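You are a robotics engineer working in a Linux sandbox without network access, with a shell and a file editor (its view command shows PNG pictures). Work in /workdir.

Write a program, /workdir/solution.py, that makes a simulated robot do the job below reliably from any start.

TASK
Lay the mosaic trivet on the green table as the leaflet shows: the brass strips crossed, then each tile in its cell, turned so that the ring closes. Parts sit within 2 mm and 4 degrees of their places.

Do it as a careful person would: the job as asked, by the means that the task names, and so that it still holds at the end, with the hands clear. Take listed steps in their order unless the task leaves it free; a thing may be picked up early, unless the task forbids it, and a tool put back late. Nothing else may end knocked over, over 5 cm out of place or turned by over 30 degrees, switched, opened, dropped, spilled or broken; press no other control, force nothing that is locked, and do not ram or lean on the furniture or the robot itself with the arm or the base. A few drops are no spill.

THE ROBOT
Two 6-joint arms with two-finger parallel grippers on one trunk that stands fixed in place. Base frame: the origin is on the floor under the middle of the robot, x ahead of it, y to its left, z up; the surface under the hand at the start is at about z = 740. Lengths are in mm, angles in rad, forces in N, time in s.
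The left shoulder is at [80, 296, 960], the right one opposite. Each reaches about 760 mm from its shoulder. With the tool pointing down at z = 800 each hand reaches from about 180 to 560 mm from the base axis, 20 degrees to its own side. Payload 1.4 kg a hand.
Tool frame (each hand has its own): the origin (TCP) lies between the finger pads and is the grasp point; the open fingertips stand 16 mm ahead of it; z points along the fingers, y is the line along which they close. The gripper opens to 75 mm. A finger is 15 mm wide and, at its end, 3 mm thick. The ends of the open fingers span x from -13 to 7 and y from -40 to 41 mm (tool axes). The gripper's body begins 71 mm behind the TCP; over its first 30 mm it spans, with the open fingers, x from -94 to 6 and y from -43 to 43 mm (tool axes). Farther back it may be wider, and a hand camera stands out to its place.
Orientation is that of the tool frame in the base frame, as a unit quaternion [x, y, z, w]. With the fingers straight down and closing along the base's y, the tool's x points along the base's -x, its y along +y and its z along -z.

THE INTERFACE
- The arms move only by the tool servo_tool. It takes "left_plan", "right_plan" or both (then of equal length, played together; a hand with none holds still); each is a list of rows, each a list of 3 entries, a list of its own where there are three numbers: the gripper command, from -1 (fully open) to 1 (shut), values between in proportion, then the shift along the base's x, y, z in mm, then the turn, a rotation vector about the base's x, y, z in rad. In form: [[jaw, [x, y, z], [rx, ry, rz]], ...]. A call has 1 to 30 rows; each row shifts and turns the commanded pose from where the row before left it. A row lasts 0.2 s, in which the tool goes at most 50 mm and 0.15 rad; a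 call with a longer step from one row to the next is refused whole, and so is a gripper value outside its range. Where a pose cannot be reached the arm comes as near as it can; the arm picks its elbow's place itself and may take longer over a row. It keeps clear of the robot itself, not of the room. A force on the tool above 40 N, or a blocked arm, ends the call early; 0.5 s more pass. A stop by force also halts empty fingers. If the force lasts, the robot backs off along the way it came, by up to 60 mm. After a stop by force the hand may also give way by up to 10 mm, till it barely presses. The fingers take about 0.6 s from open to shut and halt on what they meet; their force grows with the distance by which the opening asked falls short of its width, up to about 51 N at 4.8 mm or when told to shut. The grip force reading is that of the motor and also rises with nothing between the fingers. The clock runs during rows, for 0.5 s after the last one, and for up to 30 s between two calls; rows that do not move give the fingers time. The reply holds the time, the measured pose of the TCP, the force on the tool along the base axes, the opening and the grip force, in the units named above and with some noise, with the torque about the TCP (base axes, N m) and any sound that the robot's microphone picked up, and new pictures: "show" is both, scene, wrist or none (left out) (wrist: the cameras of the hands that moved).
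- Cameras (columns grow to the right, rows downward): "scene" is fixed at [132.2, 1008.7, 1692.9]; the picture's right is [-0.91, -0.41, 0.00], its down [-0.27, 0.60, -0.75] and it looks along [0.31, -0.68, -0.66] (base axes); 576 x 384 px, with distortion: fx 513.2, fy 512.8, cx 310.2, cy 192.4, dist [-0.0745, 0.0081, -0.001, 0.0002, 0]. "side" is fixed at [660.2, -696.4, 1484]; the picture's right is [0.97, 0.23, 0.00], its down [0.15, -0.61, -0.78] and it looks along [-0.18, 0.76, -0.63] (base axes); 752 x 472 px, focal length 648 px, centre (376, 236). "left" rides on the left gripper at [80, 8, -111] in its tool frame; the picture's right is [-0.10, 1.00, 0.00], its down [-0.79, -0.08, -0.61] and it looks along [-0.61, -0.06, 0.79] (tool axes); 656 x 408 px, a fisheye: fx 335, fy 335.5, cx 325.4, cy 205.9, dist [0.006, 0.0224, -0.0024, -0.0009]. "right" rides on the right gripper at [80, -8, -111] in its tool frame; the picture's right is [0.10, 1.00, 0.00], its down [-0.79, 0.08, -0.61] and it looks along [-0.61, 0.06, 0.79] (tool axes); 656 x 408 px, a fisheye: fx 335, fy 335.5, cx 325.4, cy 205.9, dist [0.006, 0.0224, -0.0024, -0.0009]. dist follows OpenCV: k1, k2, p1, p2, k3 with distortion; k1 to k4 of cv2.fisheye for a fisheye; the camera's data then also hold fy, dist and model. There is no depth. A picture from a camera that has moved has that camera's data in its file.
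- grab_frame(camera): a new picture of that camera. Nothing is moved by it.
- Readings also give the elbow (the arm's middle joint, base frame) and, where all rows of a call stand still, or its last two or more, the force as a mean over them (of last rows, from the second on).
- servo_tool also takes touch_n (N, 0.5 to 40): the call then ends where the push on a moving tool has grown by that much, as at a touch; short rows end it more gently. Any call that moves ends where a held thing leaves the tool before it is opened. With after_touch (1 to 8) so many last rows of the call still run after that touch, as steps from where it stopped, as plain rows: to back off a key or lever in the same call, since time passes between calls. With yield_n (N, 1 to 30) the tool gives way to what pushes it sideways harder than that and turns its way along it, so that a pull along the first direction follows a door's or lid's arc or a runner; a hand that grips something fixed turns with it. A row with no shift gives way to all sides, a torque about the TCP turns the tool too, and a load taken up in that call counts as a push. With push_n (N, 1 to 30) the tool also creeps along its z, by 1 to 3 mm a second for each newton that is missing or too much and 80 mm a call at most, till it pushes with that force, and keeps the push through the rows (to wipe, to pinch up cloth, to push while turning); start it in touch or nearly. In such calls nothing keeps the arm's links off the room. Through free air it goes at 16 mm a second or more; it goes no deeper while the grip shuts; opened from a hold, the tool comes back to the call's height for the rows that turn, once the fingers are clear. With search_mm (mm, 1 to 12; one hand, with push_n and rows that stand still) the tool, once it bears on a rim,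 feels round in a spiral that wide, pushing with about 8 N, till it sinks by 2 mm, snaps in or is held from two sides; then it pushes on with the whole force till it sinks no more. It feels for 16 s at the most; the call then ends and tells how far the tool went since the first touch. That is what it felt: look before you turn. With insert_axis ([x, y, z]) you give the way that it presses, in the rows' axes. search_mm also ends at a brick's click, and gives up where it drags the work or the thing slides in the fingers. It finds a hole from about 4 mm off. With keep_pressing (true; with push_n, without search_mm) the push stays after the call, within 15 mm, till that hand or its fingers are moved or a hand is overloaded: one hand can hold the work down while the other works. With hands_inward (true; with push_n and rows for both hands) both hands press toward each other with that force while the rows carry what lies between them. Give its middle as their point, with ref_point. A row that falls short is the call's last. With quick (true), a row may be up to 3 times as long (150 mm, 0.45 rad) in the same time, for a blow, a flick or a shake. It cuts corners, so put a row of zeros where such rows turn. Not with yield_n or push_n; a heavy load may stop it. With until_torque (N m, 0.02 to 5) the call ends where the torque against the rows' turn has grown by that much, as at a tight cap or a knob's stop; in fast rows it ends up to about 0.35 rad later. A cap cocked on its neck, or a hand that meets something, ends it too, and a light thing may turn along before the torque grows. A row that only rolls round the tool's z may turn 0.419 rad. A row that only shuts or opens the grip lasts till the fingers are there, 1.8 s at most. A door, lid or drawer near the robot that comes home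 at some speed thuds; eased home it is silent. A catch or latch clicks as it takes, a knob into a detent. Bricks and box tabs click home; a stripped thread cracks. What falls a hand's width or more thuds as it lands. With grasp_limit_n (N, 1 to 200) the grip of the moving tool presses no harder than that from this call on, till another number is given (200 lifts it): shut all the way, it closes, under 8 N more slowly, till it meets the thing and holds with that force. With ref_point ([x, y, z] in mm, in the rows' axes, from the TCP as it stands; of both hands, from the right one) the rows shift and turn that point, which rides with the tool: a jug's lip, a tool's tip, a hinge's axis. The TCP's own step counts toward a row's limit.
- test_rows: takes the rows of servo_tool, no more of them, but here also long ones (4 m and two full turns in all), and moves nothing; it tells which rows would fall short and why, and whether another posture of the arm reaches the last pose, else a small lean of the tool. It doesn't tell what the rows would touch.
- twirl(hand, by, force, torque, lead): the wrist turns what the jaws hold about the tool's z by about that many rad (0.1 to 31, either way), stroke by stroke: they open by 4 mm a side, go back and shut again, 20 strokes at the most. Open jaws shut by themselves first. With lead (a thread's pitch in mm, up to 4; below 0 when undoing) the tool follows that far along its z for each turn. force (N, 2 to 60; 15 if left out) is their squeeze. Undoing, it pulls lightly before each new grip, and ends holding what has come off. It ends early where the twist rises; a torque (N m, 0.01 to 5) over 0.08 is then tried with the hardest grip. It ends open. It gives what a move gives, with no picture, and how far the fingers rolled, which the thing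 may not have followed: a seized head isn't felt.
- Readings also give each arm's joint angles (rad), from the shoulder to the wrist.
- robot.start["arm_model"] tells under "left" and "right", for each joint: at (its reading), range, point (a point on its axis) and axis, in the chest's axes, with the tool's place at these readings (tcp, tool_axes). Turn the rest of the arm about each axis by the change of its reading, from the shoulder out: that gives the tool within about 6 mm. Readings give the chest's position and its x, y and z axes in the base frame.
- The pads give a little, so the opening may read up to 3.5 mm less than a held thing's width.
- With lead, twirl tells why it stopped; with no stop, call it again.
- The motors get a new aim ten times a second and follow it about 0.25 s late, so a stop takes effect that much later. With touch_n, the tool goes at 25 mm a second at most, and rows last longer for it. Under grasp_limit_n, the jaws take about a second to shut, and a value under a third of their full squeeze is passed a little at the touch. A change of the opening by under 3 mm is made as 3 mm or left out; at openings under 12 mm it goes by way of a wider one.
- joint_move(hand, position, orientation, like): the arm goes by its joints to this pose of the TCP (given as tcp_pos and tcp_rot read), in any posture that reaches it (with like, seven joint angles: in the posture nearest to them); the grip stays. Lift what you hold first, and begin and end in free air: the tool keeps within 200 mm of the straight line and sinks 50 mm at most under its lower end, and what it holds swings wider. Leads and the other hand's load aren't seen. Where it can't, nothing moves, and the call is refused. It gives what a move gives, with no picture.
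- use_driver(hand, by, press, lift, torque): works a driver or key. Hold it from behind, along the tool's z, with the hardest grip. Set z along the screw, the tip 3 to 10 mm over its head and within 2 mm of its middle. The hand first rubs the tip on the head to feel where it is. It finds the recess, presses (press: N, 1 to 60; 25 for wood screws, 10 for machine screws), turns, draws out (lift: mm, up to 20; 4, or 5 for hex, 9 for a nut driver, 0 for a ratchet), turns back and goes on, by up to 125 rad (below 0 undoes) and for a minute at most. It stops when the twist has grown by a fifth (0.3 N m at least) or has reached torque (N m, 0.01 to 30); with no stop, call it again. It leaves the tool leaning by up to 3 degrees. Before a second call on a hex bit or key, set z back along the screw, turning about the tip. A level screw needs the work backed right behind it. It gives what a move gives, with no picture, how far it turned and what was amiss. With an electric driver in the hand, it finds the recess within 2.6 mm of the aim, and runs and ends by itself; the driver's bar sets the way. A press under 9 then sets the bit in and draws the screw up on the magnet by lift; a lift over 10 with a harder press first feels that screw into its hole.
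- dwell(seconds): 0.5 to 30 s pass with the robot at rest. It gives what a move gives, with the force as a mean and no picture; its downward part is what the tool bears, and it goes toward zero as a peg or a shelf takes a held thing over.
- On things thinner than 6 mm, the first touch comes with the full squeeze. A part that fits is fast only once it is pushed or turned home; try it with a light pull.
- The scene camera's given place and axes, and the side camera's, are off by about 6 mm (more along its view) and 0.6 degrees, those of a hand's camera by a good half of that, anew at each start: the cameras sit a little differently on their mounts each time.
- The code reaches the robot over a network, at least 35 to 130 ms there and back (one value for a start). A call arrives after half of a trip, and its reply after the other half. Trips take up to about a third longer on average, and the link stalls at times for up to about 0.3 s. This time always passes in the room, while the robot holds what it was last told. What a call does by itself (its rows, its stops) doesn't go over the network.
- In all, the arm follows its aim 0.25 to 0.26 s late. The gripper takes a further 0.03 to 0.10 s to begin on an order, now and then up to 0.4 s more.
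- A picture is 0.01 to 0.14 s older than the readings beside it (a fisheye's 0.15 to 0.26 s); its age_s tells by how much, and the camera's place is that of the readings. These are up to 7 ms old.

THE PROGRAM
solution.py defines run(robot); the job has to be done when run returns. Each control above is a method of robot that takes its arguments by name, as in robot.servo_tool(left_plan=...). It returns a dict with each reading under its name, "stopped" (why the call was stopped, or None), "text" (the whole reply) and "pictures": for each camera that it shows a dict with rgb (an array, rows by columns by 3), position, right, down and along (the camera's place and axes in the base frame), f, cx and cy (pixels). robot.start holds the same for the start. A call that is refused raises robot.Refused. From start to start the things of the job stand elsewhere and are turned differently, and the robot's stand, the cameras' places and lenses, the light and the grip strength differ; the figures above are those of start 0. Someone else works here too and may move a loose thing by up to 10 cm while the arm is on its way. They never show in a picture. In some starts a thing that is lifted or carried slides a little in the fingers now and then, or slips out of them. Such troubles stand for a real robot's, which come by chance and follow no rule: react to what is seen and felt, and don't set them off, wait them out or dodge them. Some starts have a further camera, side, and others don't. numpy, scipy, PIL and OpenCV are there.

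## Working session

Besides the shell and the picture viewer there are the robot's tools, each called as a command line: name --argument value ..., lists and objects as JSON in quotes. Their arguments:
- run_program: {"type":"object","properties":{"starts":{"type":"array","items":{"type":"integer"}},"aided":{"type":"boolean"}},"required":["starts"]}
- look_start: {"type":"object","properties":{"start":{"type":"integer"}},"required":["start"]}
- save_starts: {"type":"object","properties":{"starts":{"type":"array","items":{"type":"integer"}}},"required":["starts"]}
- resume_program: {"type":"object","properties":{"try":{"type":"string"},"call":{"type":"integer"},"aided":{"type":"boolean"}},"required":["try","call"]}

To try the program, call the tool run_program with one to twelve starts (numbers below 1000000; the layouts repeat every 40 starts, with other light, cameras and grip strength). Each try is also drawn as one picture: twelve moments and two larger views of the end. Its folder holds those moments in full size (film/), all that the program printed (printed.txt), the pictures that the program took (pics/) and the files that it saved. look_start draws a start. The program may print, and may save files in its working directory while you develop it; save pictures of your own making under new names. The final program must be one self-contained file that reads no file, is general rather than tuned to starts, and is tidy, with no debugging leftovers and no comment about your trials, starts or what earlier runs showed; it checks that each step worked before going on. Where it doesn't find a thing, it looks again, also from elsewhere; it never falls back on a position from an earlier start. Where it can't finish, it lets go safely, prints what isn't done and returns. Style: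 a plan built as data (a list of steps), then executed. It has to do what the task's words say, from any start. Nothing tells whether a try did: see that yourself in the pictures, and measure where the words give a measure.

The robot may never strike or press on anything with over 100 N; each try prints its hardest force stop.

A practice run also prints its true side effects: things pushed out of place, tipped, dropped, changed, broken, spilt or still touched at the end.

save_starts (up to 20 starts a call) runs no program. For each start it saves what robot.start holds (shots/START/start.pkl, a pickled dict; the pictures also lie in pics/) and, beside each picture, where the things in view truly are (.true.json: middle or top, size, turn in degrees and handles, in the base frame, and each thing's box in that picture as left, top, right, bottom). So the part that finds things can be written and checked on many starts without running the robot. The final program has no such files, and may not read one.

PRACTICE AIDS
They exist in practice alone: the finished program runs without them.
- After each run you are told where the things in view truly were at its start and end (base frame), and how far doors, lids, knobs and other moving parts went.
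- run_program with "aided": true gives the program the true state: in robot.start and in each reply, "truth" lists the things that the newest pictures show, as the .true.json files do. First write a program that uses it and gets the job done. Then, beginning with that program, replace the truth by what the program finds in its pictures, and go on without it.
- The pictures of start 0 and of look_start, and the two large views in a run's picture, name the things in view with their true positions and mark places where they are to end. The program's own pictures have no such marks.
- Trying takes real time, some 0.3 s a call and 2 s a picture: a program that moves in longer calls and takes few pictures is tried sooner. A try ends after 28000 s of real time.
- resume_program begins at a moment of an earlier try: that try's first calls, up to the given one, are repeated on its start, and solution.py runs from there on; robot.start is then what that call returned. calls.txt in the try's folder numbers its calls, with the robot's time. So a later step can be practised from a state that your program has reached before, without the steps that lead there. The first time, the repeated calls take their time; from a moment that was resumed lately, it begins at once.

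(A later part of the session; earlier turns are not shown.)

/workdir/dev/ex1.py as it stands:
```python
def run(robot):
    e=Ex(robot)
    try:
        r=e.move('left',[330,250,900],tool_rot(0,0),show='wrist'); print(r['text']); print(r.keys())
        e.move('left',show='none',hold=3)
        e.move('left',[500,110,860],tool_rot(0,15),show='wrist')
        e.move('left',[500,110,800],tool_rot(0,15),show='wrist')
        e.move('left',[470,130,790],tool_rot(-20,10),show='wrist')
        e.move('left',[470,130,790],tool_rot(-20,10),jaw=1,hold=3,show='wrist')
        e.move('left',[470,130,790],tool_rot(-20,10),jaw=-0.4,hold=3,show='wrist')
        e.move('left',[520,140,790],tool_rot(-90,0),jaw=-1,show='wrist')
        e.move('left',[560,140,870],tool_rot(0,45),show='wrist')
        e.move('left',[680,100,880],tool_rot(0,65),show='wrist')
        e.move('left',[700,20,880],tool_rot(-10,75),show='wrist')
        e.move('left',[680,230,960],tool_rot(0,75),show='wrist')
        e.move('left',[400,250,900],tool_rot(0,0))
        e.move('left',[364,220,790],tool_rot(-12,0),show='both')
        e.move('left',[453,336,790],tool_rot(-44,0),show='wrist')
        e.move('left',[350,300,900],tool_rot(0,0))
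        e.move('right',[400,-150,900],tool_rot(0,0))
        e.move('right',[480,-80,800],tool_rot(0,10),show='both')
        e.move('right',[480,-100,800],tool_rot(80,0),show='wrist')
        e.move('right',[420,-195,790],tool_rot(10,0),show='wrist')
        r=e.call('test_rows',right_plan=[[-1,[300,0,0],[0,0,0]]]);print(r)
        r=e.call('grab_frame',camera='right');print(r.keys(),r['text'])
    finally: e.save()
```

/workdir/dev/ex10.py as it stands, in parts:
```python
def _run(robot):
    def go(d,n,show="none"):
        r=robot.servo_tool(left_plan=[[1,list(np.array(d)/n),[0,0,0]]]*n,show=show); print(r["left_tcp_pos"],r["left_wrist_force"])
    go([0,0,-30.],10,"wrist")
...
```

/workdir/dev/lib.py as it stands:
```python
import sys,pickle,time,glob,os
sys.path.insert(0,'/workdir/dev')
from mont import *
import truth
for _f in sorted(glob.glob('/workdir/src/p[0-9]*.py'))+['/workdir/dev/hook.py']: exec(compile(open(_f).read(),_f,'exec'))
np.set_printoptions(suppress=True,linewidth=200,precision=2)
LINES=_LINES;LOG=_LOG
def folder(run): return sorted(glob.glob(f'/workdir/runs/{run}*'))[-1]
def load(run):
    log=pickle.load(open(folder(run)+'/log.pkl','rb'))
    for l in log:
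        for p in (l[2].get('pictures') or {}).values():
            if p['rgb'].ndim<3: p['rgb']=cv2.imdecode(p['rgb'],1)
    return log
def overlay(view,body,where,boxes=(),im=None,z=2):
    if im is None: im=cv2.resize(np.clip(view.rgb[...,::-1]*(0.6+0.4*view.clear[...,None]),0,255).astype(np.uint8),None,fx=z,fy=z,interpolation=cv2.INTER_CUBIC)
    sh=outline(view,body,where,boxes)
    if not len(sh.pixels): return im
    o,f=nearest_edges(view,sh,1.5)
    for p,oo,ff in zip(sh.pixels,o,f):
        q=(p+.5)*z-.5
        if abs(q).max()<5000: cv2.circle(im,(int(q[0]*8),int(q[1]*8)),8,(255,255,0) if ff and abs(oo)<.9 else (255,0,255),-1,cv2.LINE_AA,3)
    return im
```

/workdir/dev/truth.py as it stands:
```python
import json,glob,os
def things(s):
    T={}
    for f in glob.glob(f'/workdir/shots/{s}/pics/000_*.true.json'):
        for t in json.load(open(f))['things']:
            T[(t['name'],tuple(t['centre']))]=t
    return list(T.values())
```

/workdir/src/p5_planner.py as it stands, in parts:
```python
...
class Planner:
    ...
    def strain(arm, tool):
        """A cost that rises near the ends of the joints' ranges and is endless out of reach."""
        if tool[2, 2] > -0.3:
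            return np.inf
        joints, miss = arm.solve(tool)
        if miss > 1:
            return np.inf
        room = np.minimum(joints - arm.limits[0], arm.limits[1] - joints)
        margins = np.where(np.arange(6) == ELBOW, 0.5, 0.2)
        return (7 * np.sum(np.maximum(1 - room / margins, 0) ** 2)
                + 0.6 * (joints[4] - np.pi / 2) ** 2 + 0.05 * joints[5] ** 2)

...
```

```bash
cd /workdir; cat src/p4_world.py
```

```text
# ---------------------------------------------------------------------------- finding things

ZERO_SPREAD = np.array([0.015, 0.03, 0.04, 0.06, 0.025, 0.045])
PLAY_SPREAD = np.array([0.005, 0.003, 0.004, 0.004, 0.005, 0.007])


class Grid:
    """A lattice over the table, for pictures redrawn as if seen from straight above."""

    def __init__(self, step, low=(130, -620), high=(880, 560)):
        self.step, self.low = step, np.array(low, float)
        self.places = np.stack(np.meshgrid(*(np.arange(a, b, step) for a, b in zip(low, high)),
                                           indexing="ij"), 2)

    def points(self, height):
        return np.dstack([self.places, np.full(self.places.shape[:2], height)])

    def index(self, points):
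        cells = np.round((points[..., :2] - self.low) / self.step).astype(int)
        return tuple(np.clip(cells[..., axis], 0, self.places.shape[axis] - 1) for axis in range(2))

    def stencil(self, radius, angle):
        """Coordinates, in axes turned by the angle, of the lattice points round a centre."""
        span = np.arange(-round(radius / self.step), round(radius / self.step) + 1) * self.step
        x, y = np.meshgrid(span, span, indexing="ij")
        return x * np.cos(angle) + y * np.sin(angle), y * np.cos(angle) - x * np.sin(angle)

    def peaks(self, scores, angles, least, apart):
        """Local maxima over place and angle as (score, x, y, angle), best first."""
        best = np.max(scores, 0)
        tops = (best > least) & (best == ndimage.maximum_filter(best, round(2 * apart / self.step) + 1))
        return sorted(((best[i, j], *self.places[i, j], angles[np.argmax([s[i, j] for s in scores])])
                       for i, j in np.argwhere(tops)), reverse=True)


def correlate(image, kernel):
    return cv2.filter2D(image, -1, kernel.astype(np.float32), borderType=cv2.BORDER_CONSTANT)


def frame_candidates(view, table):
    """Places where the picture shows a dark square ring of the frame's size."""
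    grid, angles = Grid(4), np.radians(np.arange(-45, 45, 5))
    pixels = view.project(grid.points(table + CORK_HEIGHT + WALL_HEIGHT - 2))
    clear = sample(view.clear, pixels)
    dark = sample((view.rgb.max(2) < 0.55 * TABLE_COLOUR[1]).astype(np.float32), pixels) * clear
    dark = cv2.GaussianBlur(dark, (0, 0), 0.8)
    scores = []
    for angle in angles:
        radius = np.max(np.abs(grid.stencil(148, angle)), 0)
        ring, beside = np.abs(radius - 84) < 5, np.abs(np.abs(radius - 84) - 17) < 4
        scores.append(correlate(dark, ring / ring.sum() - beside / beside.sum()))
    return grid.peaks(scores, angles, 0.25, 40)[:2]


def quarter_toward(square, other):
    """The whole quarter turns that bring a square's heading nearest to another's."""
    return spin(np.pi / 2 * round((heading(other) - heading(square)) / (np.pi / 2)))


def handle_evidence(view, frame):
    """How much each of the frame's four sides seems to carry the ring handle."""
    around = np.linspace(-2, 2, 16)
    circle = np.c_[np.cos(around), np.sin(around), np.zeros(16)]
    evidence = []
    for quarter in range(4):
        middle = frame @ spin(quarter * np.pi / 2) @ pose((HANDLE_MIDDLE, 0, WALL_HEIGHT - 2))
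        pixels = view.project(apply(middle, [circle * (HANDLE_RADIUS + more) for more in (-4, 12)]))
        ring, outside = sample(view.look("dark"), pixels)
        clear = sample(view.clear, pixels).min(0) > 0.99
        evidence.append((np.tanh(ring - outside) * clear).sum())
    return np.array(evidence)


def tile_candidates(view, table, grid, patterns=PATTERNS):
    """Places where a tile's pattern shows, as (score, pattern, pose)."""
    pixels = view.project(grid.points(table + 2 * TILE_HALF[2]))
    clear = sample(view.clear, pixels)
    light = np.minimum(sample(cv2.GaussianBlur(view.rgb.min(2), (0, 0), 0.8), pixels), 220) * clear
    scores, angles = {pattern: [] for pattern in patterns}, {pattern: [] for pattern in patterns}
    for angle in np.radians(np.arange(0, 90, 15)):
        x, y = grid.stencil(35, angle)
        inside = np.maximum(np.abs(x), np.abs(y)) < 24
        mean, square, seen = (correlate(image, inside / inside.sum()) for image in (light, light ** 2, clear))
        scale = (seen > 0.9) / np.sqrt((np.maximum(square - mean ** 2, 0) + 150) * inside.sum())
        for pattern in patterns:
            white = cv2.GaussianBlur(np.kron(stones(pattern), np.ones((4, 4))), (0, 0), 1.5)
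            kernel = ndimage.map_coordinates(white, 25.5 - 4 * np.array([x, y]) / STONE, order=1, mode="nearest")
            kernel = (kernel - kernel[inside].mean()) * inside
            for quarter in range(1 if pattern == "centre" else 4):
                scores[pattern].append(correlate(light, np.rot90(kernel, quarter) / np.linalg.norm(kernel)) * scale)
                angles[pattern].append(angle + quarter * np.pi / 2)
    found = [(score, pattern, pose((x, y, table + TILE_HALF[2])) @ spin(angle)) for pattern in patterns
             for score, x, y, angle in grid.peaks(scores[pattern], angles[pattern], 0.66, 14)]
    return sorted(found, key=lambda candidate: -candidate[0])


def tile_colour(view, pattern, where):
    """The tile with this pattern whose colour is nearest to what shows there, and how far off that is."""
    plain = ndimage.binary_erosion(~stones(pattern), border_value=pattern == "centre")
    points = np.array([((6 - row) * STONE, (6 - column) * STONE, TILE_HALF[2])
                       for row, column in np.argwhere(plain)])
    seen = np.median(sample(view.rgb, view.project(apply(where, points))[None])[0], 0)
    distances = {}
    for name, (its_pattern, _, colour) in TILES.items():
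        if its_pattern == pattern:
            # Light scales a colour, and sheen adds white to it.
            mix = np.c_[colour, np.full(3, 100.0)]
            amounts = np.linalg.solve(mix.T @ mix + np.diag([600, 400]), mix.T @ seen + (600, 0))
            distances[name] = np.sqrt(np.sum((mix @ amounts - seen) ** 2) + 600 * (amounts[0] - 1) ** 2
                                      + 400 * min(amounts[1], 0) ** 2 * 9)
    name = min(distances, key=distances.get)
    return name, distances[name]


def strip_candidates(views, table, grid):
    """Places where the pictures show a brass line of a strip's length, as (score, pose)."""
    points = grid.points(table + 9)
    total, weight = np.zeros((2, *points.shape[:2]), np.float32)
    for view in views:
        pixels, way = view.project(points), view.eye[:3, 3] - points
        share = sample(view.clear, pixels) * (200 * way[..., 2] / (way ** 2).sum(2)) ** 4
        total += share * np.clip(sample(view.look("brass"), pixels) - 0.6, 0, 1.5)
        weight += share
    brass = total / (weight + 1e-4)
    angles = np.radians(np.arange(-90, 90, 3))
    scores = []
    for angle in angles:
        x, y = grid.stencil(96, angle)
        line = np.clip(4 - np.abs(y), 0, 2) * (np.abs(x) < 82)
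        ends = (np.abs(y) < 4) * (np.abs(np.abs(x) - 90) < 4)
        flanks = [(np.abs(side * y - 13) < 3) * (np.abs(x) < 82) for side in (-1, 1)]
        middle = correlate(brass, line / line.sum() - 0.1 * ends / ends.sum())
        scores.append(middle - np.maximum(*(correlate(brass, flank / flank.sum()) for flank in flanks)))
    found = []
    for score, x, y, angle in grid.peaks(scores, angles, 0.2, 10):
        where = pose((x, y, table + 9)) @ spin(angle)
        line = apply(where, np.outer(np.linspace(-80, 80, 17), (1, 0, 0)))
        shared = [(np.abs(apply(inverse(other), line)[:, :2]) < (88, 9)).all(1).sum() for _, other in found]
        if max(shared, default=0) < 6:
            found.append((score, where))
    return found


def strip_fit(view, seed, table, boxes, flat):
    """The best fit near the seed of a strip that lies flat or stands on edge, on the table or on something."""
    way, lying = seed[:3, 3] - view.eye[:3, 3], spin(flat * np.pi / 2, AHEAD)
    best = Fit(seed, None, 0.0, 0.0)
    for height, slope in ((1.5, 2), (14, 5), (23.5, 2)) if flat else ((5, 2), (13, 2), (13, 6)):
        where = pose(seed[:3, 3] + way / way[2] * (table + height - seed[2, 3])) @ spin(heading(seed)) @ lying
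        doubt = np.diag(np.r_[12, 5, 2.5, np.radians([2, slope, 2.5])] ** 2)
        seen = fit(view, Strip(where), where, in_axes(doubt, lying[:3, :3]), boxes)
        best = max(best, seen, key=lambda other: other.support)
        if not 0.25 < best.support < 0.9 and height > 10:
            break
    return best


def telling(view, seed):
    """How well a picture shows a strip, and whether it lies flat or stands."""
    line = apply(seed, np.outer(np.linspace(-80, 80, 17), AHEAD))
    eye = apply(inverse(seed), view.eye[:3, 3])
    aside, above = np.abs(unit(eye[1:]))
    return sample(view.clear, view.project(line)[None]).mean() ** 2 * (0.4 + abs(above - aside)) / (eye @ eye)


def notch_evidence(view, where):
    """Above zero if the strip's notches show toward its z, below zero if they show opposite."""
    face = np.sign(apply(inverse(where), view.eye[:3, 3])[1]) * STRIP_HALF[1]
    along = np.arange(-54, 54, 0.5)
    strengths = []
    for side in (1, -1):
        points = np.stack(np.broadcast_arrays(along, face, side * np.array([[2.0], [3.0], [4.0]])), 2)
        colours = sample(view.rgb, view.project(apply(where, points))).mean(0)
        odd = np.linalg.norm(colours - ndimage.median_filter(colours, (41, 1), mode="nearest"), axis=1)
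        both = np.sqrt(np.prod(ndimage.uniform_filter1d(odd, 6).reshape(2, -1), 0))
        strengths.append(both[np.abs(along[:len(both)] + PITCH / 2) < 3].max() + 4)
    return np.log(strengths[0] / strengths[1])


class Clutter:
    """Whatever else is on the table. Dark patches count as flat, all others as tall."""
    flat, tall = 12.0, 100.0

    def __init__(self):
        self.grid = Grid(6)
        self.bare = np.zeros(self.grid.places.shape[:2], bool)
        self.darkness = np.zeros(self.bare.shape)
        self.to_covered = self.to_tall = self.to_edge = np.full(self.bare.shape, np.inf)

    def note(self, view, table):
        soft = cv2.GaussianBlur(view.rgb, (0, 0), 1.2)
        red, green, blue = np.moveaxis(soft, 2, 0)
        rough = np.linalg.norm(cv2.morphologyEx(np.log(soft + 30), cv2.MORPH_GRADIENT, np.ones((3, 3))), axis=2)
        bare = ((green > red) & (green < 1.4 * red) & (green > blue) & (green < 1.5 * blue)
                & (green > 50) & (rough < 0.075) & (view.clear > 0))
        labels, _ = ndimage.label(ndimage.binary_opening(bare, iterations=3))
        bare = (labels > 0) & (np.bincount(labels.ravel()) > 1500)[labels]
        dark = (soft.max(2) < 115) & (np.ptp(soft, axis=2) < 0.4 * soft.max(2)) & (red < 1.2 * blue)
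        layers = np.dstack([bare, view.clear * (dark - 0.4)]).astype(np.float32)
        bare, darkness = np.moveaxis(sample(layers, view.project(self.grid.points(table))), 2, 0)
        self.bare |= bare > 0.99
        self.darkness += darkness

    def redraw(self, known):
        """Leave out the known things (pose, half size) and work out the distances to the rest."""
        for where, half in known:
            local = apply(inverse(where), self.grid.points(where[2, 3]))
            self.bare |= (np.abs(local) < half + 7).all(2)
        labels, _ = ndimage.label(self.bare)
        top = np.argwhere(labels == np.argmax(np.bincount(labels[self.bare])))
        beyond = cv2.fillConvexPoly(np.ones(labels.shape, np.uint8), cv2.convexHull(top[:, ::-1].astype(np.int32)), 0)
        covered = ndimage.binary_opening(~self.bare, iterations=2)
        tall = ndimage.binary_opening(covered & (self.darkness <= 0), iterations=2)
        tall &= self.grid.places[..., 0] > 210
        self.to_covered, self.to_tall, self.to_edge = (
            self.grid.step * (ndimage.distance_transform_edt(~area) - ndimage.distance_transform_edt(area))
            for area in (covered, tall, beyond > 0))

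    def gaps(self, points, table):
        """How far each point is from the flat things and from the tall ones."""
        cells, heights = self.grid.index(points), points[..., 2] - table
        return (np.maximum(self.to_covered[cells], heights - self.flat),
                np.maximum(self.to_tall[cells] - 10, heights - self.tall))


class World:
    """What is known of the table, the frame and the parts, and the arms' calibration."""

    def __init__(self, start):
        self.arms = {hand: Arm(start, hand) for hand in HANDS}
        self.table = 740.0
        self.frame = Frame()
        self.tiles = {colour: Tile(colour) for colour in TILES}
        self.strips = []
        self.clutter = Clutter()
        self.covariance = self.first_covariance()

    def first_covariance(self):
        """Doubt about each arm's errors and the frame's pose. Mid-table, a tool's place reads nearly true."""
        blocks = []
        for arm in self.arms.values():
            jacobian = arm.calibrated(arm.solve(hand_pose((450, 260 * arm.side, 860), 0, 0))[0])[1]
            causes = np.diag(np.r_[ZERO_SPREAD, 7, 7, 6])
            causes[6:, :6] = -jacobian[:3] * ZERO_SPREAD
            blocks.append(causes @ causes.T)
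        return block_diag(*blocks, spread(40, 0.1, 10, height=2))

    def loose_parts(self):
        held = [arm.held for arm in self.arms.values()]
        return [part for part in [*self.tiles.values(), *self.strips]
                if part.pose is not None and part not in self.frame.parts and part not in held]

    def boxes(self, without=None):
        """Everything known that can hide something else or be in its way."""
        return ([(self.frame.pose @ where, half) for where, half in self.frame.boxes()]
                + [(part.pose, part.half) for part in self.loose_parts() if part is not without])

    def redraw_clutter(self):
        self.clutter.redraw([(self.frame.pose, np.full(3, WALL_OUTER)), self.frame.handle()] + self.boxes())

    def frame_sensitivity(self, arm, joints):
        """How the frame's apparent pose depends on the filter's state, and its scatter from joint play."""
        tool, jacobian = arm.calibrated(joints)
        lever, axes = self.frame.pose[:3, 3] - tool[:3, 3], self.frame.pose[:3, :3]
        by_joints = -np.vstack([axes.T @ (jacobian[:3] + np.cross(jacobian[3:].T, lever).T),
                                axes.T @ jacobian[3:]])
        by_arm = np.c_[by_joints, np.vstack([-axes.T, np.zeros((3, 3))])]
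        sensitivity = np.hstack([by_arm * (hand == arm.hand) for hand in HANDS] + [np.eye(6)])
        return sensitivity, by_joints * PLAY_SPREAD ** 2 @ by_joints.T + spread(0.5, 0.1, 0.1)

    def calibrate(self, arm, joints, view, seen):
        """Take in a fit of the frame: refine the joint offsets and the frame's pose, and place the camera."""
        sensitivity, scatter = self.frame_sensitivity(arm, joints)
        expected = sensitivity @ self.covariance @ sensitivity.T + scatter
        weight = seen.information @ np.linalg.inv(expected @ seen.information + np.eye(6))
        gain = self.covariance @ sensitivity.T @ weight
        surprise = step_between(self.frame.pose, seen.pose)
        dbg("    frame sup %.2f vis %.2f chi %.1f" % (seen.support, seen.visible, surprise @ weight @ surprise))  #D
        if surprise @ weight @ surprise > 25:
            return False
        change = gain @ surprise
        self.covariance = self.covariance - gain @ sensitivity @ self.covariance
        self.covariance = (self.covariance + self.covariance.T) / 2
        for index, hand in enumerate(HANDS):
            self.arms[hand].errors = self.arms[hand].errors + change[9 * index:9 * index + 9]
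        apparent = stepped(self.frame.pose, expected @ weight @ surprise)
        self.frame.pose = stepped(self.frame.pose, change[18:])
        self.table = self.frame.pose[2, 3] - CORK_HEIGHT
        view.eye = self.frame.pose @ inverse(apparent) @ view.eye
        return True

    def sight_frame(self, arm, joints, view, boxes=(), doubt=0.0, least=(0.55, 0.12)):
        """Fit the frame where it is expected and calibrate on it. Tells whether it was there."""
        sensitivity, scatter = self.frame_sensitivity(arm, joints)
        expected = sensitivity @ self.covariance @ sensitivity.T + 2 * scatter + doubt
        seen = fit(view, self.frame, self.frame.pose, expected, boxes)
        show(view, self.frame, seen, boxes, "frame")  #D
        if seen.support < least[0] or seen.visible < least[1]:
            return False
        self.covariance[18:, 18:] += doubt
        return self.calibrate(arm, joints, view, seen)

    def frame_fits(self, shots):
        """Each arm's best fit of the frame, wherever that is, in its pictures (arm, joints, view)."""
        body, fits = Frame(), []
        for shot in shots:
            view = shot[2]
            for _, x, y, angle in frame_candidates(view, self.table)[:2]:
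                where = pose((x, y, self.table + CORK_HEIGHT)) @ spin(angle)
                seen = fit(view, body, where, spread(7, 4, 3, 14))
                distance = np.linalg.norm((view.eye - seen.pose)[:3, 3])
                if seen.support > 0.65 and seen.visible > 0.25:
                    fits.append((seen.support ** 3 * seen.visible ** 0.3 / distance ** 0.5, seen, shot))
                    break
        best = {}
        for _, seen, shot in sorted(fits, key=lambda entry: -entry[0]):
            best.setdefault(shot[0], (inverse(shot[2].eye) @ seen.pose, seen, shot))
        return list(best.values())

    def find_frame(self, shots):
        """Find the frame and its handle, and calibrate the arms on it. Tells whether it was found."""
        fits = self.frame_fits(shots)
        if not fits:
            return False
        first, known = fits[0][1].pose, self.frame.pose is not None
        first = first @ quarter_toward(first, self.frame.pose if known else first)
        self.frame.pose = pose((*first[:2, 3], self.table + CORK_HEIGHT)) @ spin(heading(first))
        for _ in range(1 if known else 2):
            fresh = self.first_covariance()
            self.covariance = block_diag(self.covariance[:18, :18], fresh[18:, 18:]) if known else fresh
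            for local, seen, (arm, joints, view) in fits:
                view.eye = arm.tool_at(joints) @ arm.mount
                quarter = quarter_toward(view.eye @ local, self.frame.pose)
                self.calibrate(arm, joints, view, Fit(
                    view.eye @ local @ quarter, in_axes(seen.information, quarter[:3, :3]), 1, 1))
        placed = {}
        for arm, joints, view in sorted(shots, key=lambda shot: np.linalg.norm((shot[2].eye - first)[:3, 3])):
            view.eye = arm.tool_at(joints) @ arm.mount
            if self.sight_frame(arm, joints, view, least=(0.7, 0.25)):
                placed[view] = inverse(self.frame.pose) @ view.eye
        for arm, joints, view in shots:
            view.eye = self.frame.pose @ placed[view] if view in placed else arm.tool_at(joints) @ arm.mount
        evidence = sum((handle_evidence(view, self.frame.pose) for view in placed), np.zeros(4))
        quarter = spin(np.argmax(evidence) * np.pi / 2)
        self.frame.pose = self.frame.pose @ quarter
        axes = block_diag(np.eye(18), quarter[:3, :3], quarter[:3, :3])
        self.covariance = axes.T @ self.covariance @ axes
        dbg("frame", len(placed), self.frame.pose[:3, 3], np.degrees(heading(self.frame.pose)), evidence)  #D
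        return evidence.max() > 5

    def find_tiles(self, views, height):
        """Look all over the pictures for the tiles whose place isn't known, lying so high over the table."""
        wanted, best = {colour: tile for colour, tile in self.tiles.items() if tile.pose is None}, {}
        patterns = {tile.pattern for tile in wanted.values()}
        doubt = spread(3, 6, 5, 5) if height else spread(2.5, 1, 5, 3)
        for view in views if wanted else ():
            eye, taken = view.eye[:3, 3], []
            grid = Grid(2.5, eye[:2] - 260, eye[:2] + 340)
            for _, pattern, where in tile_candidates(view, self.table + height, grid, patterns)[:14]:
                colour, mismatch = tile_colour(view, pattern, where)
                if colour not in wanted or mismatch > 35 or any(
                        np.linalg.norm(other - where[:3, 3]) < 40 for other in taken):
                    continue
                seen = fit(view, wanted[colour], where, doubt, self.boxes())
                merit = seen.support * seen.visible / np.sqrt(np.linalg.norm(seen.pose[:3, 3] - eye))
                if seen.support > 0.58 and merit > best.get(colour, (0, None))[0]:
                    best[colour] = merit, seen.pose
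                if seen.support > 0.58:
                    taken.append(seen.pose[:3, 3])
        for colour, (_, where) in best.items():
            wanted[colour].pose = where

    def find_again(self, tile, view):
        """Look all over a picture for a tile on the table. Tells whether it was found."""
        earlier, tile.pose = tile.pose, None
        self.find_tiles([view], 0)
        found = tile.pose is not None
        tile.pose = tile.pose if found else earlier
        return found

    def find_strips(self, views):
        """Look for the strips that aren't seated yet."""
        found = []
        for score, seed in strip_candidates(views, self.table, Grid(2, (150, -600), (820, 500)))[:14]:
            line = apply(seed, np.outer(np.linspace(-85, 85, 18), AHEAD))
            cells = self.clutter.grid.index(line)
            seated = any(np.abs(apply(inverse(self.frame.pose @ part.seat), line)[:, 1]).max() < 14
                         for part in self.frame.parts if isinstance(part, Strip))
            if seated or np.median(self.clutter.to_edge[cells]) < 20:
                continue
            shown = sorted(views, key=lambda view: -telling(view, seed))[:2]
            ways = [[strip_fit(view, seed, self.table, self.boxes(), flat) for view in shown] for flat in (False, True)]
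            seen = max(max(ways, key=lambda fits: sum(seen.support for seen in fits)),
                       key=lambda seen: seen.support * seen.visible ** 0.3)
            merit = score * seen.support ** 3 * (0.3 + np.mean(self.clutter.to_tall[cells] > 6))
            dbg("  strip?", "%.2f %.2f %.2f" % (merit, score, seen.support), seen.pose[:3, 3], [[round(100 * f.support) for f in w] for w in ways])  #D
            if seen.support > 0.7 and merit > 0.15:
                found.append((merit, seen.pose))
        missing = 4 - sum(isinstance(part, Strip) for part in self.frame.parts)
        self.strips = [Strip(where) for _, where in sorted(found, key=lambda pair: -pair[0])[:missing]]

    def find_parts(self, views):
        """Find every part that isn't seated, and map the rest of what is on the table."""
        self.strips = []
        for tile in self.tiles.values():
            if tile not in self.frame.parts:
                tile.pose = None
        for height in (0, CORK_HEIGHT, CORK_HEIGHT + WALL_HEIGHT):
            self.find_tiles(views, height)
        self.clutter = Clutter()
        for view in views:
            self.clutter.note(view, self.table)
        self.redraw_clutter()
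        self.find_strips(views)
```

```bash
cd /workdir/dev; cat > /tmp/a.py <<'E'
from lib import *
import re,collections
L=load('030_start8')
n=0
for i,(name,k,r) in enumerate(L):
    t=r.get('text','')
    if 'out of reach' in t:
        n+=1
        if n<5: print(i,name,list(k.keys()),len(k.get('right_plan',k.get('left_plan',[]))), t[:900]); print()
c=collections.Counter()
import glob
for run in sorted(glob.glob('../runs/0[23]*_start*')):
    try: L=load(run.split('/')[-1])
    except Exception as e: continue
    for i,(name,k,r) in enumerate(L):
        t=r.get('text','')
        first=t.split('\n')[0]
        c[re.sub(r'[-\d.]+','#',first)[:260]]+=1
for k,v in c.most_common(40): print(v,k)
E
PYTHONPATH=. python /tmp/a.py
```

```text
Traceback (most recent call last):
  File "/tmp/a.py", line 1, in <module>
    from lib import *
  File "/workdir/dev/lib.py", line 3, in <module>
    from mont import *
  File "/workdir/dev/mont.py", line 1, in <module>
    import sys,cv2,numpy as np
ModuleNotFoundError: No module named 'cv2'
```

```bash
cd /workdir; python dev/pics2.py 030s9:373,396,419,442,560 c=3; grep -E "STEP|TROUBLE|move " runs/030_start9/trace.txt | cut -c1-200
```

```text
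  0 STEP all tiles within reach
 16 STEP lower strip near the handle
 19   move brass strip right cost 6.4 False lean 10 back 14 twist 0 from [ 476. -160.] to [270. -60.]
 39   move brass strip left cost 0.8 True lean 28 back 8 twist 0 from [ 332. -113.] to [508.   8.]
 63 STEP lower strip far from the handle
 65   move brass strip left cost 0.2 True lean 10 back 14 twist 0 from [270. -67.] to [454.   8.]
 88 STEP upper strip on the left
 88   move brass strip right cost 6.6 False lean 10 back 14 twist 0 from [ 474. -196.] to [270. -60.]
107   move brass strip left cost 0.1 True lean 10 back 14 twist 0 from [270. -60.] to [481.  35.]
131 STEP upper strip on the right
134   move brass strip right cost 4.5 True lean 10 back 14 twist 0 from [ 471. -231.] to [481. -19.]
157 STEP black tile
157   move black tile left cost 7.4 True lean 28 back 0 twist 0 from [512. 292.] to [480.   9.]
162 TROUBLE the black tile isn't where it was
180   move black tile left cost 16.4 False lean 35 back 7 twist 24 from [440. 344.] to [305. -60.]
197   move black tile left cost 7.0 True lean 20 back 0 twist 0 from [307. -66.] to [480.   8.]
216 STEP purple tile
216   move purple tile left cost 6.9 True lean 10 back 0 twist 0 from [416. 153.] to [426.   9.]
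234 STEP teal tile
234   move teal tile right cost 7.0 True lean 10 back 0 twist 0 from [330.  57.] to [480. -46.]
255 STEP red tile
255   move red tile right cost 15.9 False lean 28 back 7 twist 24 from [ 638. -301.] to [305. -60.]
272   move red tile left cost 7.3 True lean 21 back 0 twist 0 from [303. -59.] to [481.  63.]
292 STEP orange tile
292   move orange tile left cost 8.0 True lean 29 back 0 twist 0 from [616. 160.] to [534.   8.]
312 STEP brown tile
312   move brown tile left cost 11.4 True lean 35 back 0 twist 0 from [644. 258.] to [426. -46.]
332 STEP yellow tile
332   move yellow tile right cost 18.5 False lean 41 back 13 twist 12 from [660. -41.] to [305.   0.]
350   move yellow tile left cost 9.6 True lean 9 back 0 twist 0 from [309.  10.] to [426.  62.]
370 STEP green tile
370   move green tile left cost 16.2 False lean -0 back 0 twist 0 from [203. 101.] to [305.  60.]
374 TROUBLE the green tile isn't where it was
392   move green tile right cost 15.6 False lean -1 back 0 twist 0 from [208.  99.] to [305.  60.]
397 TROUBLE the green tile isn't where it was
415   move green tile left cost 19.0 False lean 0 back 0 twist 0 from [204. 100.] to [305.  60.]
420 TROUBLE the green tile isn't where it was
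438   move green tile right cost 20.1 False lean -1 back 0 twist 0 from [203. 101.] to [305.  60.]
443 TROUBLE the green tile isn't where it was
461   move green tile left cost 20.5 False lean 1 back 0 twist 0 from [209.  97.] to [305.  60.]
466 TROUBLE the green tile isn't where it was
466 STEP blue tile
484   move blue tile right cost 13.5 False lean 34 back 0 twist 0 from [ 655. -171.] to [305. -60.]
500   move blue tile left cost 9.7 True lean 20 back 0 twist 0 from [305. -59.] to [535.  61.]
520 STEP every tile in its seat
527   move green tile right cost 23.8 False lean -1 back 0 twist 0 from [203. 100.] to [305.  60.]
532 TROUBLE the green tile isn't where it was
557   move green tile left cost 24.5 False lean -1 back 0 twist 0 from [205. 101.] to [305.  60.]
561 TROUBLE the green tile isn't where it was
579 TROUBLE the frame wasn't found
604   move green tile right cost 26.0 False lean -0 back 0 twist 0 from [204. 100.] to [305.  60.]
609 TROUBLE the green tile isn't where it was
634   move green tile right cost 27.2 False lean 35 back 13 twist 12 from [205. 100.] to [305. 120.]
651   move green tile right cost 10.0 True lean 19 back 0 twist 0 from [310. 133.] to [533. -45.]
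```

```bash
cd /workdir/dev; PYTHONPATH=.:$PYTHONPATH python /tmp/a.py
```

```text
143 servo_tool ['show', 'right_plan'] 30 time: 420.7
left_tcp_pos: [265.5, 377.0, 935.0]
left_tcp_rot: [-0.08, 0.997, 0.005, 0.016]
left_wrist_force: [-1.1, 0.2, -0.5]
left_torque: [0.01, -0.02, 0.0]
left_width: 74.9
left_gripper_force: 0.1
left_joint angles: [-0.325, -0.051, 0.0, 2.049, 1.11, 1.571, -0.166]
left_elbow: [66.1, 302.1, 1223.9]
right_tcp_pos: [209.4, 130.4, 831.3]
right_tcp_rot: [0.895, -0.402, -0.196, -0.013]
right_wrist_force: [-0.9, -1.1, 0.2]
right_torque: [-0.02, -0.02, -0.01]
right_width: 63.7
right_gripper_force: 0.1
right_joint angles: [1.178, 0.857, 0.0, 1.187, 1.059, 1.178, -1.114]
right_elbow: [144.2, -97.1, 1133.1]
right hand out of reach, approached as far as the arm can: row 28 (row 28: the arm would meet the robot's body; short by 6.0 mm and 0.052 rad)
right joints allow a turn about the tool's z of: [3.316, -0.873]
chest position: [0.0, 0.0, 959.9]
chest axes: [[1.0, 0.0, 0.0], [0.0, 1.0, 0.0], [0.

144 servo_tool ['show', 'right_plan'] 12 time: 421.5
left_tcp_pos: [265.5, 377.0, 935.0]
left_tcp_rot: [-0.08, 0.997, 0.005, 0.016]
left_wrist_force: [-0.7, -1.3, -0.3]
left_torque: [0.01, 0.02, -0.02]
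left_width: 74.9
left_gripper_force: 0.1
left_joint angles: [-0.325, -0.051, 0.0, 2.049, 1.11, 1.571, -0.166]
left_elbow: [66.1, 302.1, 1223.9]
right_tcp_pos: [209.4, 130.5, 831.4]
right_tcp_rot: [0.895, -0.402, -0.195, -0.013]
right_wrist_force: [-0.5, -1.1, 0.1]
right_torque: [0.0, 0.0, -0.05]
right_width: 63.7
right_gripper_force: 0.1
right_joint angles: [1.178, 0.857, 0.0, 1.187, 1.059, 1.178, -1.112]
right_elbow: [144.2, -97.1, 1133.1]
right hand out of reach, approached as far as the arm can: row 1 (row 1: the arm would meet the robot's body; short by 11.0 mm and 0.105 rad)
right joints allow a turn about the tool's z of: [3.316, -0.873]
chest position: [0.0, 0.0, 959.9]
chest axes: [[1.0, 0.0, 0.0], [0.0, 1.0, 0.0], [0.0, 

146 servo_tool ['show', 'right_plan'] 1 time: 423.4
left_tcp_pos: [265.6, 377.0, 935.0]
left_tcp_rot: [-0.08, 0.997, 0.005, 0.016]
left_wrist_force: [-0.2, -1.0, 0.1]
left_torque: [0.0, 0.02, 0.04]
left_width: 74.9
left_gripper_force: 0.0
left_joint angles: [-0.325, -0.051, 0.0, 2.047, 1.11, 1.571, -0.166]
left_elbow: [66.1, 302.1, 1223.9]
right_tcp_pos: [209.4, 130.6, 831.4]
right_tcp_rot: [0.895, -0.402, -0.195, -0.013]
right_wrist_force: [-0.5, -1.1, 0.5]
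right_torque: [0.05, 0.02, -0.02]
right_width: 63.7
right_gripper_force: 0.2
right_joint angles: [1.178, 0.857, 0.0, 1.187, 1.059, 1.178, -1.112]
right_elbow: [144.2, -97.1, 1133.1]
right hand out of reach, approached as far as the arm can: row 1 (row 1: the arm would meet the robot's body; short by 12.0 mm and 0.035 rad)
right joints allow a turn about the tool's z of: [3.316, -0.873]
chest position: [0.0, 0.0, 959.9]
chest axes: [[1.0, 0.0, 0.0], [0.0, 1.0, 0.0], [0.0, 0

147 servo_tool ['show', 'right_plan'] 29 time: 424.3
left_tcp_pos: [265.6, 377.1, 935.1]
left_tcp_rot: [-0.08, 0.997, 0.005, 0.017]
left_wrist_force: [-0.5, -0.2, -0.1]
left_torque: [-0.05, -0.02, 0.0]
left_width: 74.9
left_gripper_force: 0.2
left_joint angles: [-0.325, -0.051, 0.0, 2.047, 1.11, 1.571, -0.166]
left_elbow: [66.1, 302.1, 1223.9]
right_tcp_pos: [209.3, 130.6, 831.4]
right_tcp_rot: [0.895, -0.402, -0.195, -0.013]
right_wrist_force: [-1.3, -1.3, -0.8]
right_torque: [0.0, 0.02, 0.02]
right_width: 63.7
right_gripper_force: 0.1
right_joint angles: [1.178, 0.857, 0.0, 1.187, 1.059, 1.178, -1.112]
right_elbow: [144.2, -97.1, 1133.1]
right hand out of reach, approached as far as the arm can: row 1 (row 1: the arm would meet the robot's body; short by 12.0 mm and 0.035 rad)
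right joints allow a turn about the tool's z of: [3.316, -0.873]
chest position: [0.0, 0.0, 959.9]
chest axes: [[1.0, 0.0, 0.0], [0.0, 1.0, 0.0], [0.0,

9605 time: #
```

View /workdir/view/a.png

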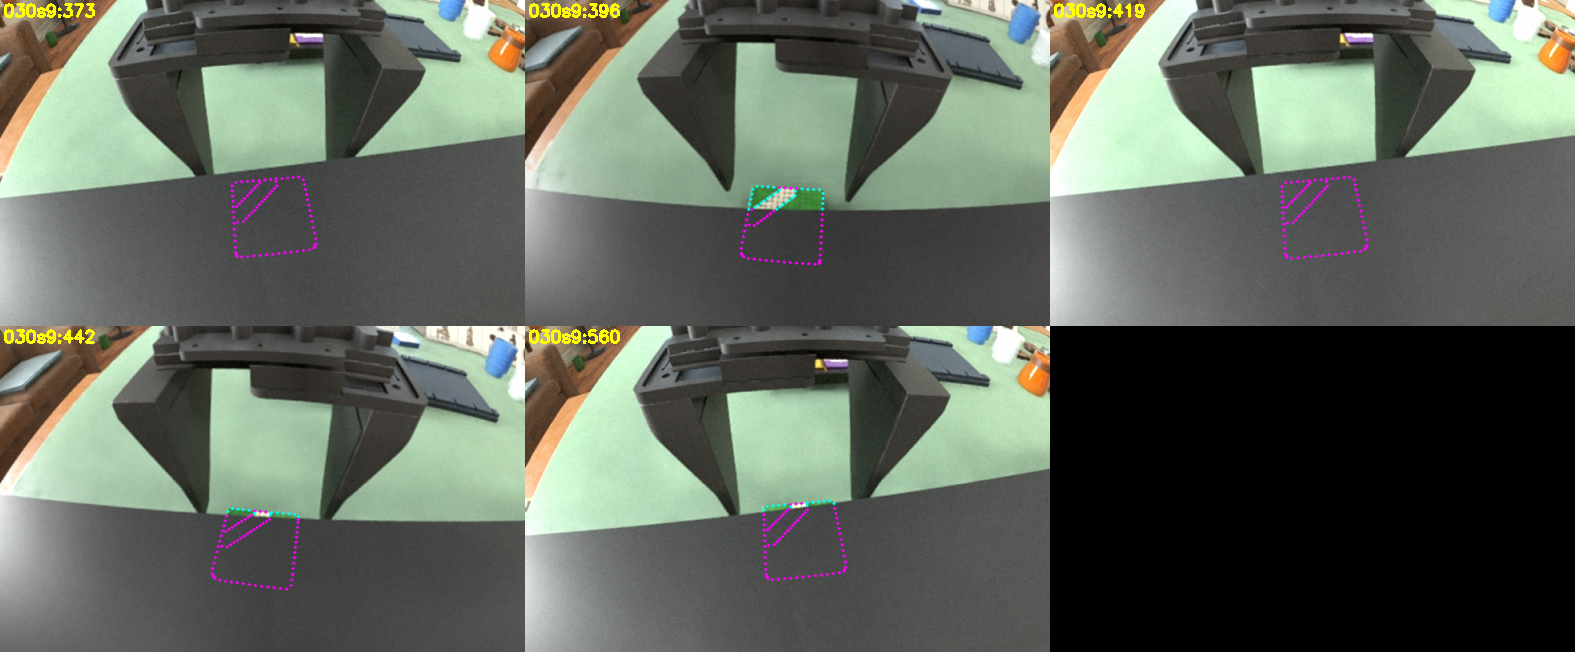

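```bash
cd /workdir; python - <<'E'
import cv2
a=cv2.imread('start0/pics/000_scene.png'); b=cv2.imread('start0/pics/000_side.png')
a=cv2.resize(a,None,fx=1.5,fy=1.5,interpolation=cv2.INTER_CUBIC); b=cv2.resize(b,(int(b.shape[1]*a.shape[0]/b.shape[0]),a.shape[0]))
cv2.imwrite('view/b.png',cv2.hconcat([a,b]))
E
cat dev/lib.py | head -80; grep -n "def hidden_by" -A14 src/p*.py
```

```text
import sys,pickle,time,glob,os
sys.path.insert(0,'/workdir/dev')
from mont import *
import truth
for _f in sorted(glob.glob('/workdir/src/p[0-9]*.py'))+['/workdir/dev/hook.py']: exec(compile(open(_f).read(),_f,'exec'))
np.set_printoptions(suppress=True,linewidth=200,precision=2)
LINES=_LINES;LOG=_LOG
def folder(run): return sorted(glob.glob(f'/workdir/runs/{run}*'))[-1]
def load(run):
    log=pickle.load(open(folder(run)+'/log.pkl','rb'))
    for l in log:
        for p in (l[2].get('pictures') or {}).values():
            if p['rgb'].ndim<3: p['rgb']=cv2.imdecode(p['rgb'],1)
    return log
def overlay(view,body,where,boxes=(),im=None,z=2):
    if im is None: im=cv2.resize(np.clip(view.rgb[...,::-1]*(0.6+0.4*view.clear[...,None]),0,255).astype(np.uint8),None,fx=z,fy=z,interpolation=cv2.INTER_CUBIC)
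    sh=outline(view,body,where,boxes)
    if not len(sh.pixels): return im
    o,f=nearest_edges(view,sh,1.5)
    for p,oo,ff in zip(sh.pixels,o,f):
        q=(p+.5)*z-.5
        if abs(q).max()<5000: cv2.circle(im,(int(q[0]*8),int(q[1]*8)),8,(255,255,0) if ff and abs(oo)<.9 else (255,0,255),-1,cv2.LINE_AA,3)
    return im
src/p1_model.py:205:def hidden_by(boxes, eye, points):
src/p1_model.py-206-    """Which points lie behind any of the boxes (pose, half size), as seen from eye."""
src/p1_model.py-207-    hidden = np.zeros(len(points), bool)
src/p1_model.py-208-    for frame, half in boxes:
src/p1_model.py-209-        local = inverse(frame)
src/p1_model.py-210-        start = apply(local, eye)
src/p1_model.py-211-        way = apply(local, points) - start + 1e-9
src/p1_model.py-212-        low, high = (-half - start) / way, (half - start) / way
src/p1_model.py-213-        enter, leave = np.minimum(low, high).max(1), np.maximum(low, high).min(1)
src/p1_model.py-214-        hidden |= (enter < leave) & (leave > 0) & (enter < 1 - 1.0 / np.linalg.norm(way, axis=1))
src/p1_model.py-215-    return hidden
src/p1_model.py-216-
src/p1_model.py-217-
src/p1_model.py-218-class Tile:
src/p1_model.py-219-    half = TILE_HALF
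```

View /workdir/view/b.png

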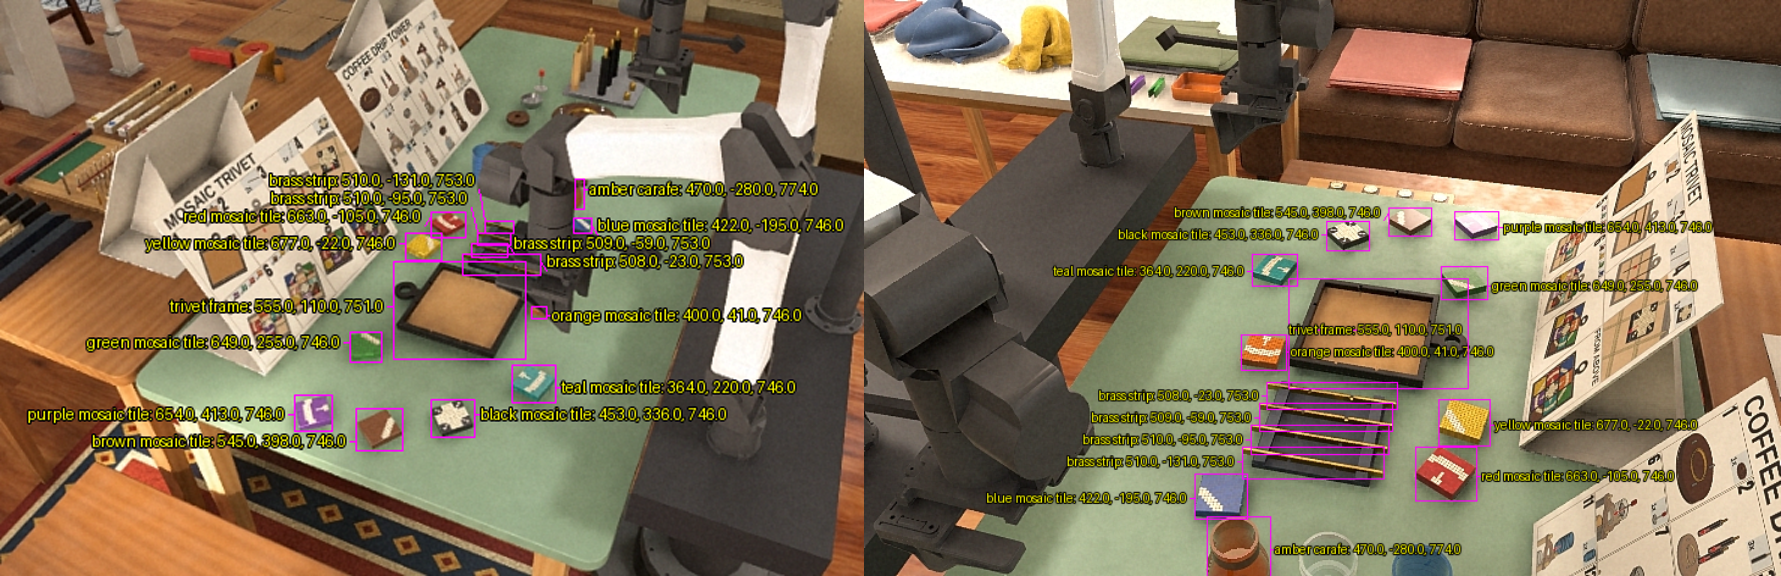

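```bash
cd /workdir/dev; grep -n "class View" -A75 ../src/p2_vision.py | head -120; cat > /tmp/a.py <<'E'
from lib import *
import pickle
FA=pickle.load(open(folder('030_start9')+'/fitargs.pkl','rb'))
for f in FA:
    if f['origin'][0] in (373,396,419,442,560): print(f['origin'][:2], f['eye'][:3,3], f['eye'][:3,2])
E
PYTHONPATH=.:$PYTHONPATH python /tmp/a.py
```

```text
16:class View:
17-    """A picture from a hand's fisheye camera, with the camera's pose and its colours evened out."""
18-
19-    def __init__(self, picture, eye):
20-        self.eye = eye
21-        self.focal = np.array([picture["f"], picture["fy"]])
22-        self.centre = np.array([picture["cx"], picture["cy"]])
23-        self.lens = np.r_[np.asarray(picture["dist"], float)[::-1], 1.0]
24-        rgb = np.asarray(picture["rgb"], np.float32)
25-        self.rgb = rgb * (TABLE_COLOUR / self.table_colour(rgb)).astype(np.float32)
26-        self.clear = np.zeros(rgb.shape[:2], np.float32)
27-        self.clear[2:-2, 2:-2] = 1
28-        self.glare = cv2.erode((rgb.min(2) > 235).astype(np.float32), np.ones((5, 5)))
29-        self.cache = {}
30-
31-    @staticmethod
32-    def table_colour(rgb):
33-        pixels = rgb[::4, ::4].reshape(-1, 3)
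34-        red, green, blue = pixels.T
35-        table = ((green > 1.03 * red) & (green < 1.35 * red) & (green > 1.05 * blue)
36-                 & (green < 1.5 * blue) & (green > 75) & (green < 235))
37-        return np.median(pixels[table], 0) if table.sum() > 150 else TABLE_COLOUR
38-
39-    def pixels(self, local):
40-        """Where points given in the camera's axes appear."""
41-        radius = np.hypot(local[..., 0], local[..., 1]) + 1e-9
42-        angle = np.minimum(np.arctan2(radius, local[..., 2]), 1.5)
43-        scale = angle * np.polyval(self.lens, angle * angle) / radius
44-        return local[..., :2] * scale[..., None] * self.focal + self.centre
45-
46-    def project(self, points):
47-        return self.pixels(apply(inverse(self.eye), points))
48-
49-    def mask_hand(self, mount, width):
50-        covered = np.zeros(self.clear.shape, np.uint8)
51-        for hull in Fingers(width).hulls():
52-            between = (hull[:, None] + hull[None]).reshape(-1, 3) / 2
53-            corners = np.round(self.pixels(apply(inverse(mount), between))).astype(np.int32)
54-            cv2.fillConvexPoly(covered, cv2.convexHull(corners), 1)
55-        self.clear[cv2.dilate(covered, np.ones((7, 7), np.uint8)) > 0] = 0
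56-
57-    def look(self, name, blur=0.0):
58-        """An image that is higher where the picture has the named look, in units of a clear step."""
59-        if (name, blur) not in self.cache:
60-            self.cache[name, blur] = (cv2.GaussianBlur(self.look(name), (0, 0), blur) if blur
61-                                      else self.sharp_look(name).astype(np.float32))
62-        return self.cache[name, blur]
63-
64-    def sharp_look(self, name):
65-        if name == "dark":
66-            return -np.log(self.rgb.max(2) + 25) / 0.35
67-        if name == "white":
68-            return np.log(self.rgb.min(2) + 25) / 0.35
69-        if name == "grey":
70-            return -np.ptp(self.rgb, axis=2) / 20
71-        if name == "brass":
72-            red, green, blue = np.moveaxis(chroma(self.rgb), 2, 0)
73-            return (np.minimum(red, green) - blue) / 0.25
74-        if name == "glinting brass":
75-            glints = cv2.morphologyEx(np.log(self.rgb.mean(2) + 25), cv2.MORPH_TOPHAT, np.ones((7, 7)))
76-            return self.look("brass") + np.clip(glints - 0.05, 0, 0.4) / 0.14
77-        return -np.linalg.norm(chroma(self.rgb) - chroma(TILES[name][2]), axis=2) / 0.2
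78-
79-    def steps(self, looks, pixels, normals, blur):
80-        """How much more the inner side of each edge point has its look than the outer, from -1 to 1."""
81-        reach = normals * (0.7 + blur)
82-        result = np.zeros(pixels.shape[:-1])
83-        for name in np.unique(looks):
84-            mine = looks == name
85-            image, at = self.look(name, blur), pixels[..., mine, :]
86-            result[..., mine] = sample(image, at + reach[mine]) - sample(image, at - reach[mine])
87-        return np.tanh(result) * (sample(self.clear, pixels + reach) * sample(self.clear, pixels - reach) > 0.99)
88-
89-
90-# ---------------------------------------------------------------------------- fitting
91-
(373, 'left') [127.25 120.18 908.89] [ 0.6  -0.11 -0.79]
(396, 'right') [132.85  94.41 917.64] [ 0.6   0.03 -0.8 ]
(419, 'left') [128.82 120.38 905.93] [ 0.6  -0.11 -0.79]
(442, 'right') [127.18  94.3  915.47] [ 0.61  0.04 -0.79]
(560, 'left') [130.63 118.19 909.72] [ 0.59 -0.09 -0.8 ]
```

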